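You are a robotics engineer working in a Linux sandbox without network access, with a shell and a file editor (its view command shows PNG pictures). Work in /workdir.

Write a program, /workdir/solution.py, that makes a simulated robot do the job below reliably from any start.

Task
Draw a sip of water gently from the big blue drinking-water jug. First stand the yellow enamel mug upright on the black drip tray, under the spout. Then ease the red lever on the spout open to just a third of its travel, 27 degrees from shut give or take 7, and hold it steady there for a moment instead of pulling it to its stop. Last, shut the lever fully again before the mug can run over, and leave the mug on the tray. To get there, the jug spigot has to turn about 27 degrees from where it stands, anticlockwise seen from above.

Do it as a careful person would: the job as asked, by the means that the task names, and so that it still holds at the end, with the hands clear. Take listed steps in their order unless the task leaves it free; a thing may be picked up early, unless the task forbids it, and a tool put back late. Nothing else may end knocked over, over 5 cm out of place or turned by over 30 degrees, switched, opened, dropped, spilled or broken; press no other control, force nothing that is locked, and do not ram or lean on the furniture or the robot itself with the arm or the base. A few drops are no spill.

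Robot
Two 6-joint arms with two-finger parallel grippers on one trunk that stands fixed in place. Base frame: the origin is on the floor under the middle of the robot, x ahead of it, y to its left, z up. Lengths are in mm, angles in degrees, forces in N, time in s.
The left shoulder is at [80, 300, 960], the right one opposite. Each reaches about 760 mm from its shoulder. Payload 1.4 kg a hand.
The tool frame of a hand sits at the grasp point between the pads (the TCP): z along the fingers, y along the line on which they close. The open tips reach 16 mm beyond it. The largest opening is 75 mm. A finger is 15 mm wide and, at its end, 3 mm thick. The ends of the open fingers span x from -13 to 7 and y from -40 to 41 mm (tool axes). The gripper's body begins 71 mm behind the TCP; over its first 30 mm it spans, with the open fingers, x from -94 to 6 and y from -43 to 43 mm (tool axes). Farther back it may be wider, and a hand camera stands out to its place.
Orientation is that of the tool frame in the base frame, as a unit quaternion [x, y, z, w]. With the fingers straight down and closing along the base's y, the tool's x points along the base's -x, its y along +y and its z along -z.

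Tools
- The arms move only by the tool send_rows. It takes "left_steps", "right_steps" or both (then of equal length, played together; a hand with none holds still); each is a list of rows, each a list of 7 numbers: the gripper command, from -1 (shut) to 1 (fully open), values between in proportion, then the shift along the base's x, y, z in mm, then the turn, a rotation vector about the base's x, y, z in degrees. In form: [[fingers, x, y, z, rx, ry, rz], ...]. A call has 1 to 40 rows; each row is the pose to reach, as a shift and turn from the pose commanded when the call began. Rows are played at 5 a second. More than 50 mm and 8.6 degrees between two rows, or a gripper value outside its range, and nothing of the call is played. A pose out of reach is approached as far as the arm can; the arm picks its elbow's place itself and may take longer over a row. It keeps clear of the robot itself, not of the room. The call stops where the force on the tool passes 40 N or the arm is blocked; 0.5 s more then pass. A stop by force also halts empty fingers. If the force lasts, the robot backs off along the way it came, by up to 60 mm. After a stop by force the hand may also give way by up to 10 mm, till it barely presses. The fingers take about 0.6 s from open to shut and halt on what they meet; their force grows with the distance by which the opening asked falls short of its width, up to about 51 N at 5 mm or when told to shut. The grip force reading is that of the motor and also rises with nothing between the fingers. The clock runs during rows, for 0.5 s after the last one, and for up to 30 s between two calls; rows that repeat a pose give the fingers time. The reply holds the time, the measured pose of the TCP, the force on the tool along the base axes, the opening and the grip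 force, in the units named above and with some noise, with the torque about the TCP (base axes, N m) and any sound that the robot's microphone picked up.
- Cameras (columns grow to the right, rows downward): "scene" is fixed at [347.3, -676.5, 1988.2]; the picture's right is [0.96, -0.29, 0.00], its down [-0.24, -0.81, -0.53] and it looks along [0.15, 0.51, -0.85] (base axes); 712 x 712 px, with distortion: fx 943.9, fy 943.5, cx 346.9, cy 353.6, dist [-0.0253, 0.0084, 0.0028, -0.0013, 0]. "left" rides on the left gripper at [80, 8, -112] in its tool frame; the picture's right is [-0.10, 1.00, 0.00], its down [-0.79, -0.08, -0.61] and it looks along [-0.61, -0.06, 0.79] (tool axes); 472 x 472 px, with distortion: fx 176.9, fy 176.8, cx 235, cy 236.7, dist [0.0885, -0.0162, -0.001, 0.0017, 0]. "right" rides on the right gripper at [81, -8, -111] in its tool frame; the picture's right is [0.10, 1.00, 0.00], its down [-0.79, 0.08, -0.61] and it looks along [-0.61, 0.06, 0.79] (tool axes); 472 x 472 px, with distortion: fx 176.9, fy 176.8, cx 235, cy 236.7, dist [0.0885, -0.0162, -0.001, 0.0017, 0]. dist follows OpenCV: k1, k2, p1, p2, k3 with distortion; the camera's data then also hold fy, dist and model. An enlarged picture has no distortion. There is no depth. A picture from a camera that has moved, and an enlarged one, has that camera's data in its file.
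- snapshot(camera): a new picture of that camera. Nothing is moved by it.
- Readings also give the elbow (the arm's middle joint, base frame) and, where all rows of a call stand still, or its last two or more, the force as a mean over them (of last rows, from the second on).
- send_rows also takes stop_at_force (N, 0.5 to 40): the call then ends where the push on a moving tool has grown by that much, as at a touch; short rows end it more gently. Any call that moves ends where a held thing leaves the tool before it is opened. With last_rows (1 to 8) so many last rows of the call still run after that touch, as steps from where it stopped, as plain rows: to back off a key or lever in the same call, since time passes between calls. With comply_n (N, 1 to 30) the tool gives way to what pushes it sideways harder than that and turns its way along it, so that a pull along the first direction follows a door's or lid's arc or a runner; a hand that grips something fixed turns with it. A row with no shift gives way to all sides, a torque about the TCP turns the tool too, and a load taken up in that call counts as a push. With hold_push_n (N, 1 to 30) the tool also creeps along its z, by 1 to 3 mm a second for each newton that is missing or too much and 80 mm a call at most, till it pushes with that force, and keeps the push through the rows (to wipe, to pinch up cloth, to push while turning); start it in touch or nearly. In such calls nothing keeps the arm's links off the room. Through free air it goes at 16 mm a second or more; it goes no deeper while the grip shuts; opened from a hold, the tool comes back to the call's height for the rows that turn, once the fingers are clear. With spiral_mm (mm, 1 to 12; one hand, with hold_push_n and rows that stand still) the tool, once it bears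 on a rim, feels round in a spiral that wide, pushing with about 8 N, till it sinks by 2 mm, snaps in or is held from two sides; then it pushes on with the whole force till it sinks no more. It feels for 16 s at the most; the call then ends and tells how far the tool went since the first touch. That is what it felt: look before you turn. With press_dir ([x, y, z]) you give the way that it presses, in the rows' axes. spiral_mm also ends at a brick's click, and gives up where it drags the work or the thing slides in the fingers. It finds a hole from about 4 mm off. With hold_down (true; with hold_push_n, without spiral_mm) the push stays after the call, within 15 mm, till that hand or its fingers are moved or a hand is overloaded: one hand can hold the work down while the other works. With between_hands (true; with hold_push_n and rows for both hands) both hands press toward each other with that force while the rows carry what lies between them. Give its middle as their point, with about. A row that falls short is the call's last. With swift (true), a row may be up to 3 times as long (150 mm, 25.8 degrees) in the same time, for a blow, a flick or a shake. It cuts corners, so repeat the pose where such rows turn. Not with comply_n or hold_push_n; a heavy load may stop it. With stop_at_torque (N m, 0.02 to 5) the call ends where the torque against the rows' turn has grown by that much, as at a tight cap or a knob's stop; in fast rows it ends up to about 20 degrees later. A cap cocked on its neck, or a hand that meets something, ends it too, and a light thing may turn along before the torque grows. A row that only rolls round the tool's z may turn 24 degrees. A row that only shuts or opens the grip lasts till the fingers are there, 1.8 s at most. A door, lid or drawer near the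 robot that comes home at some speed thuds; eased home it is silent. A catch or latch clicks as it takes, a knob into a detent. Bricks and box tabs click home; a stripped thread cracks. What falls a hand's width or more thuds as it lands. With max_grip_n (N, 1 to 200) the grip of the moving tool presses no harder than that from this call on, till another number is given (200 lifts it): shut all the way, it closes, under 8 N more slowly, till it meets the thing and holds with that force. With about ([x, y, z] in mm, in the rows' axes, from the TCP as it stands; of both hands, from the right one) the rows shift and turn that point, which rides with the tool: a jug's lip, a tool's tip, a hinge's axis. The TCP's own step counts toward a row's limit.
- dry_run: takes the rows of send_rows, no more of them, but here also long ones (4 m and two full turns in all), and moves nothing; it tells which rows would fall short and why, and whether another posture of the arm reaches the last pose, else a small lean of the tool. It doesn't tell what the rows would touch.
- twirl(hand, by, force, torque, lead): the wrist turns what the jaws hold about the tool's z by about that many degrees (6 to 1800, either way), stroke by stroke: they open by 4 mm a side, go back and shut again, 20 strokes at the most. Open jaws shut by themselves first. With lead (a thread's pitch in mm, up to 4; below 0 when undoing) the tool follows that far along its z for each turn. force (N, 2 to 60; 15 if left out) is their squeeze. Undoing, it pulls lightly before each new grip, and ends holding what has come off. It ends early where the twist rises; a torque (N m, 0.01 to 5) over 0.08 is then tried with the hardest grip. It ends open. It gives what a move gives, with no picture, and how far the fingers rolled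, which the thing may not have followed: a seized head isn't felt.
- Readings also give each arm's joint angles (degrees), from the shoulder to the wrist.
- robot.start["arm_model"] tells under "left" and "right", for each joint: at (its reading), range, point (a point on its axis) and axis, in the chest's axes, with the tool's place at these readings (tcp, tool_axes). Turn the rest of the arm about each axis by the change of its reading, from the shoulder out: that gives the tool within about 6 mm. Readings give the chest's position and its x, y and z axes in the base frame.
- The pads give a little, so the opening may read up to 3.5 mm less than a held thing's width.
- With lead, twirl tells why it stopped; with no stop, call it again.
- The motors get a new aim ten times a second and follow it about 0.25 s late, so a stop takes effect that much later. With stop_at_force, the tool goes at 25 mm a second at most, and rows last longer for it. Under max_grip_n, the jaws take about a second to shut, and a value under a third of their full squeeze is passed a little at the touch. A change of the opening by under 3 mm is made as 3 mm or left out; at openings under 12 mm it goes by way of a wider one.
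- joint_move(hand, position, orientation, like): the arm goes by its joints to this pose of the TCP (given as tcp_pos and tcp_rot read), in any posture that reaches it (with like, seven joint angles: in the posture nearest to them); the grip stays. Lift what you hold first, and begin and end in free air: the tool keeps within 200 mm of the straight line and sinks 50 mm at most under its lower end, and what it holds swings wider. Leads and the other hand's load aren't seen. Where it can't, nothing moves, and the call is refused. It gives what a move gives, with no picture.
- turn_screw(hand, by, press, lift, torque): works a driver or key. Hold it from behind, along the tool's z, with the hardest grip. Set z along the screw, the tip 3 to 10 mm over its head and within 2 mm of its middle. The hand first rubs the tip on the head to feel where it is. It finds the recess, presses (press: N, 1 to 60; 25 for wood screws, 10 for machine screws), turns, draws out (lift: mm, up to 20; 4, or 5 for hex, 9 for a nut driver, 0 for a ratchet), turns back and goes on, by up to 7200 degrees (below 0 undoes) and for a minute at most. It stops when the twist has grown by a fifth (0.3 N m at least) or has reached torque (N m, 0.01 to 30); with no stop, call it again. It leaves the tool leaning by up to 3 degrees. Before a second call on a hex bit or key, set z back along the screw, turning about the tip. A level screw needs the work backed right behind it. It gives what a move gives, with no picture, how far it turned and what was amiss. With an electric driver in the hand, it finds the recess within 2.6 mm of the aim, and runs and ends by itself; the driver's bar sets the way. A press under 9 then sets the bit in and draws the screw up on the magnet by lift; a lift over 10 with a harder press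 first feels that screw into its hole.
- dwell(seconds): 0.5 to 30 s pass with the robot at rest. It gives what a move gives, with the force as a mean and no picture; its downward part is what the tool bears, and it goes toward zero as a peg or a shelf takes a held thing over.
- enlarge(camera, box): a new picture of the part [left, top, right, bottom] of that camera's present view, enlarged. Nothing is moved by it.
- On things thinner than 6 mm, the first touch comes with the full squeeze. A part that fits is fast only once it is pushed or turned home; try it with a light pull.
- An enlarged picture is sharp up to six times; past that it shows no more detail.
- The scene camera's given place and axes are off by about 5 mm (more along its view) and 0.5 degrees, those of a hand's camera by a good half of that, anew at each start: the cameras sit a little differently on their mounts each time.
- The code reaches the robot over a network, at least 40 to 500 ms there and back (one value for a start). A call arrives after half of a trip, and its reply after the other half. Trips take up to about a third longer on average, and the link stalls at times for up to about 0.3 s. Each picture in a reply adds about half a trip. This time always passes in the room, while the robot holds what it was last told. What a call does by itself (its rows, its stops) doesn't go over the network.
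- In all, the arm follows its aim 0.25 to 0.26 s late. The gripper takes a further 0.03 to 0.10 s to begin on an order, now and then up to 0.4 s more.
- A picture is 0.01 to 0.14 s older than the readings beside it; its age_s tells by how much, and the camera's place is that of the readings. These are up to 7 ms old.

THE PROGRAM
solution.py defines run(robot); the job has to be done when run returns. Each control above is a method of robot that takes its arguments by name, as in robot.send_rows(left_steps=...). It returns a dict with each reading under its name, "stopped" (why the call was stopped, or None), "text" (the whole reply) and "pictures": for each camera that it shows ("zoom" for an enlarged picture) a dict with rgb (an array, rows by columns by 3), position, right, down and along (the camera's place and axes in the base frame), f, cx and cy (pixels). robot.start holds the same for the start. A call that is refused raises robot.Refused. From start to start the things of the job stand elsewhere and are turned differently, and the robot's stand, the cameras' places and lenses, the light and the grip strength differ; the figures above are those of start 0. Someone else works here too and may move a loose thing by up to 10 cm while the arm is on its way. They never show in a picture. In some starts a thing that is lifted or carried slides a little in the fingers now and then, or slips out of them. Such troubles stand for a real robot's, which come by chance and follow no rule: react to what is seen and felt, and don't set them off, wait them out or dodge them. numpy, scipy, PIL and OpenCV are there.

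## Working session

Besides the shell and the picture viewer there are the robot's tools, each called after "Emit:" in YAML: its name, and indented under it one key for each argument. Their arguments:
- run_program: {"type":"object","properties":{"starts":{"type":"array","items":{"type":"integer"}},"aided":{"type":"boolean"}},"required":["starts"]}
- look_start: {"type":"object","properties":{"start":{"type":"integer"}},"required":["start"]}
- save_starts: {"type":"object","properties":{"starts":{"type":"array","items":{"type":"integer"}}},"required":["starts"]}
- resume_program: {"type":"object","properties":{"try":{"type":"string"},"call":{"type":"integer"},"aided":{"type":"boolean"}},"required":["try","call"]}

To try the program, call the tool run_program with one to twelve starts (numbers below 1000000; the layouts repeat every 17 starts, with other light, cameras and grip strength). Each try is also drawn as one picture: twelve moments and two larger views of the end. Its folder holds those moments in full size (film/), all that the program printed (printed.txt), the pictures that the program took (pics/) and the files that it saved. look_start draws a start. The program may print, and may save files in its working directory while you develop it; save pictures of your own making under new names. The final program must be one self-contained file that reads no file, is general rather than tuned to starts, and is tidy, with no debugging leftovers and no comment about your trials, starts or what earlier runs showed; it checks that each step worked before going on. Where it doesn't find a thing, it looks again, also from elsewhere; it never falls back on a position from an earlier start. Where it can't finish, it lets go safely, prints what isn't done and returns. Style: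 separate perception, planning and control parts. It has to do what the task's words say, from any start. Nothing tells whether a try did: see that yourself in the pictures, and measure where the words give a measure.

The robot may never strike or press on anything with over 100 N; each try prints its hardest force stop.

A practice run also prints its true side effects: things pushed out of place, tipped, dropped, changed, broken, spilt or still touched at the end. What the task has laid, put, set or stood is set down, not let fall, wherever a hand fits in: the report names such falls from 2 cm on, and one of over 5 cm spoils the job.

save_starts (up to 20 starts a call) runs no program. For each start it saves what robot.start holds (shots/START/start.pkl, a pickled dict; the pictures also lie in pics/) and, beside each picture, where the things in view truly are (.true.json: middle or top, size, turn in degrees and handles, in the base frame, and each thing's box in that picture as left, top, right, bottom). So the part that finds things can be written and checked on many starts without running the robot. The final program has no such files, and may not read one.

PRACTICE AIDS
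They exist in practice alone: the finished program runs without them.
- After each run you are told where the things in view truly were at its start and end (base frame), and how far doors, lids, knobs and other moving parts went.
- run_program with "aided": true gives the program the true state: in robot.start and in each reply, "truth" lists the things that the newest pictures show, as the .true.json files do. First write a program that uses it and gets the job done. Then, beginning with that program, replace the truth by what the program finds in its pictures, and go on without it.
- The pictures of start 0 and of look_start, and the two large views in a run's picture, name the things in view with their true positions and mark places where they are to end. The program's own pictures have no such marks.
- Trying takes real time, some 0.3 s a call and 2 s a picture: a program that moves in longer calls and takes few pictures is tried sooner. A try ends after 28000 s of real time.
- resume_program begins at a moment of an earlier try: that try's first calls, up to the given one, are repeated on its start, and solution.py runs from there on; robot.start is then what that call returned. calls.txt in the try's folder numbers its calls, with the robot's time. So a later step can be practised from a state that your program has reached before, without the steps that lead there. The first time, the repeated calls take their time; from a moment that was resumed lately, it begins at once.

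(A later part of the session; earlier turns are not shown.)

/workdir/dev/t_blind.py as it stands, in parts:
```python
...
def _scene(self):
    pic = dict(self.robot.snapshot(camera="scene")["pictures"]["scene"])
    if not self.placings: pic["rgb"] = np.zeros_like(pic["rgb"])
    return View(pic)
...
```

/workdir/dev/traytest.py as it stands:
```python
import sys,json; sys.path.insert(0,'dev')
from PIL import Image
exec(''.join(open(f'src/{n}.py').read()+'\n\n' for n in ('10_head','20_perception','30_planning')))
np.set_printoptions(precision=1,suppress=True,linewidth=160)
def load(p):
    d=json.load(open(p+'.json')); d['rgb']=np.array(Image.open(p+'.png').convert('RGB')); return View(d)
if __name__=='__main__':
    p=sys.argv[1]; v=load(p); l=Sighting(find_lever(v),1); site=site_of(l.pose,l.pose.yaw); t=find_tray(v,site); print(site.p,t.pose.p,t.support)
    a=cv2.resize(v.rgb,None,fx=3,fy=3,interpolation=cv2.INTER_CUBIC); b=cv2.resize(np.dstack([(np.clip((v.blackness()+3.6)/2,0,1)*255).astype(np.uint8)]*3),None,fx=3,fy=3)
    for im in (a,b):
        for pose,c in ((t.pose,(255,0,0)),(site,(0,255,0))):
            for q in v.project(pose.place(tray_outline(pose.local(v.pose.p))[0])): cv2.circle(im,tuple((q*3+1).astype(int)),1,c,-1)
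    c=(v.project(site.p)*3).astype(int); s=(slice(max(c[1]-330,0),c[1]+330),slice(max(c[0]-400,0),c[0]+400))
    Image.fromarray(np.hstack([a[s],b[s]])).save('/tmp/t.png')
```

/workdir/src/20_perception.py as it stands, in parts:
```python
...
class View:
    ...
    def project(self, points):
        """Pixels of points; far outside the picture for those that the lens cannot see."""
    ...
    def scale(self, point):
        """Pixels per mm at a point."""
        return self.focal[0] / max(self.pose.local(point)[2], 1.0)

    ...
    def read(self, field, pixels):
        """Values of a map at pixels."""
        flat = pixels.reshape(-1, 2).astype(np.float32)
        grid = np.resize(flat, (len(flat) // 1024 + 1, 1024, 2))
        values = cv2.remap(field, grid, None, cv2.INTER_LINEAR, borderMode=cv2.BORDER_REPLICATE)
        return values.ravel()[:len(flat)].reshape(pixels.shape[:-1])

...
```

```bash
cd /workdir; python3 - <<'E'
exec(open('dev/traytest.py').read().split("if __name__")[0])
import glob
E=[(224,677,52,88,675,40),(225,462,7,117,475,-10),(226,616,-78,-103,625,-60),(227,657,-1,151,675,-10),(228,605,0,134,625,-10),(229,681,8,79,675,-10),(230,494,-15,-25,475,-10),(231,708,-5,155,725,-10),(232,727,-18,-60,725,-10),(233,621,10,108,625,-10),(234,694,-69,-19,675,-60),(235,708,-14,178,725,-10)]
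print([(k,round(float(np.hypot(x-19.5*np.cos(np.radians(a))-tx,y-19.5*np.sin(np.radians(a))-ty)),1)) for k,x,y,a,tx,ty in E])
T=[]
for k,x,y,a,tx,ty in E:
    ps=sorted(glob.glob(f'runs/030_start{k}/pics/*_scene.json')); v=load(ps[-1][:-5]); c=np.array([tx,ty,930.]); q=v.project(c); r=int(190*v.scale(c))
    im=cv2.copyMakeBorder(v.rgb,400,400,400,400,cv2.BORDER_CONSTANT); u,w=(q+400).astype(int)
    t=cv2.resize(im[w-r:w+r,u-r:u+r],(360,360),interpolation=cv2.INTER_CUBIC); cv2.putText(t,f'{k} ({len(ps)})',(4,22),0,0.7,(255,255,0),2); T.append(t)
Image.fromarray(np.vstack([np.hstack(T[i:i+4]) for i in (0,4,8)])).save('/tmp/t.png')
E
```

```text
[(224, 7.6), (225, 4.2), (226, 4.7), (227, 1.0), (228, 7.6), (229, 2.5), (230, 3.5), (231, 3.3), (232, 11.8), (233, 2.5), (234, 2.7), (235, 5.3)]
```

View /tmp/t.png

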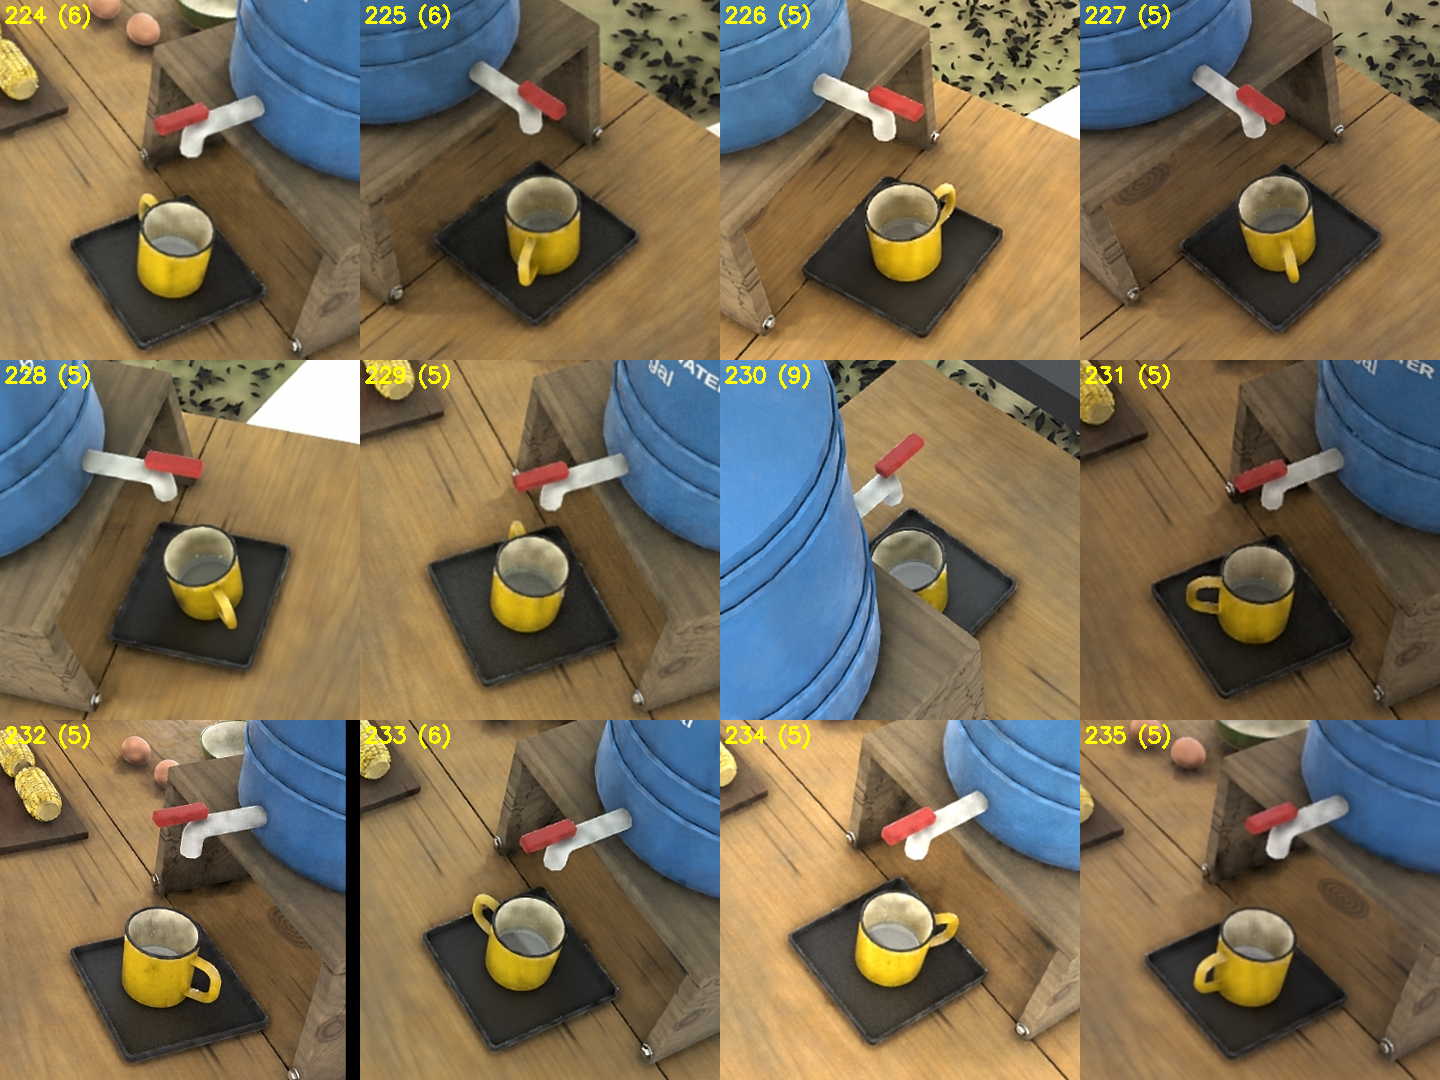

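View /workdir/runs/030_start230/film.png

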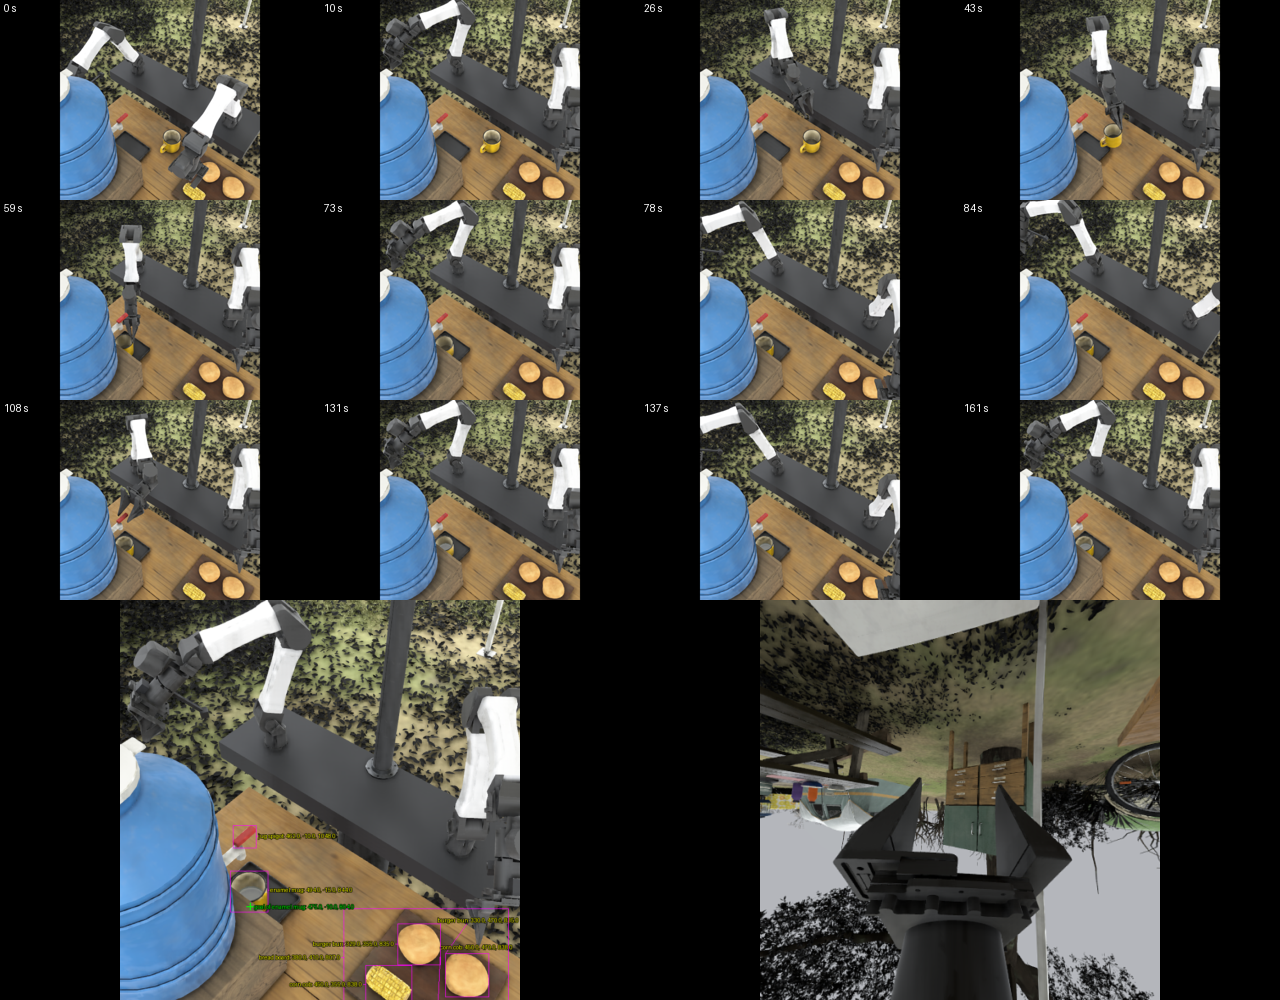

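```bash
cd /workdir; cmp solution.py runs/030_start235/solution.py && cmp solution.py runs/029_start212/solution.py && echo "identical to the tested file"; grep -niE "trial|truth|debug|todo|start [0-9]|open\(|pickle|json|imwrite" solution.py; grep -n "print(" solution.py; grep -n "^# [A-Z]" solution.py; python3 - <<'E'
import ast,re
s=open('/workdir/solution.py').read(); t=ast.parse(s)
names=[n.name for n in ast.walk(t) if isinstance(n,(ast.FunctionDef,ast.ClassDef))]+[x.id for n in t.body if isinstance(n,ast.Assign) for g in n.targets for x in ast.walk(g) if isinstance(x,ast.Name)]
print('unused:',[n for n in names if len(re.findall(r'\b'+n+r'\b',s))<2 and not n.startswith('__') and n!='run'])
E
```

```text
identical to the tested file
296:        def misses(trial):
297:            return np.sum((view.project(posed(trial).place(points)) - pixels) * normals, axis=1) - offsets
361:    """The mug at the best of many trial places or where it is expected, or None.
762:            trials = best + np.linspace(0.0, spread, 60)[:, None, None] * changes
763:            best = trials[cost(trials).argmin()]
952:                print("Setback:", setback)
1284:    print("Not done: " + "; ".join(undone) + "." if undone else "Done: a sip is in the mug and the lever is shut.")
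13:# The things of the job
99:# Perception
480:# Planning
775:# Control
893:# The job
unused: []
```

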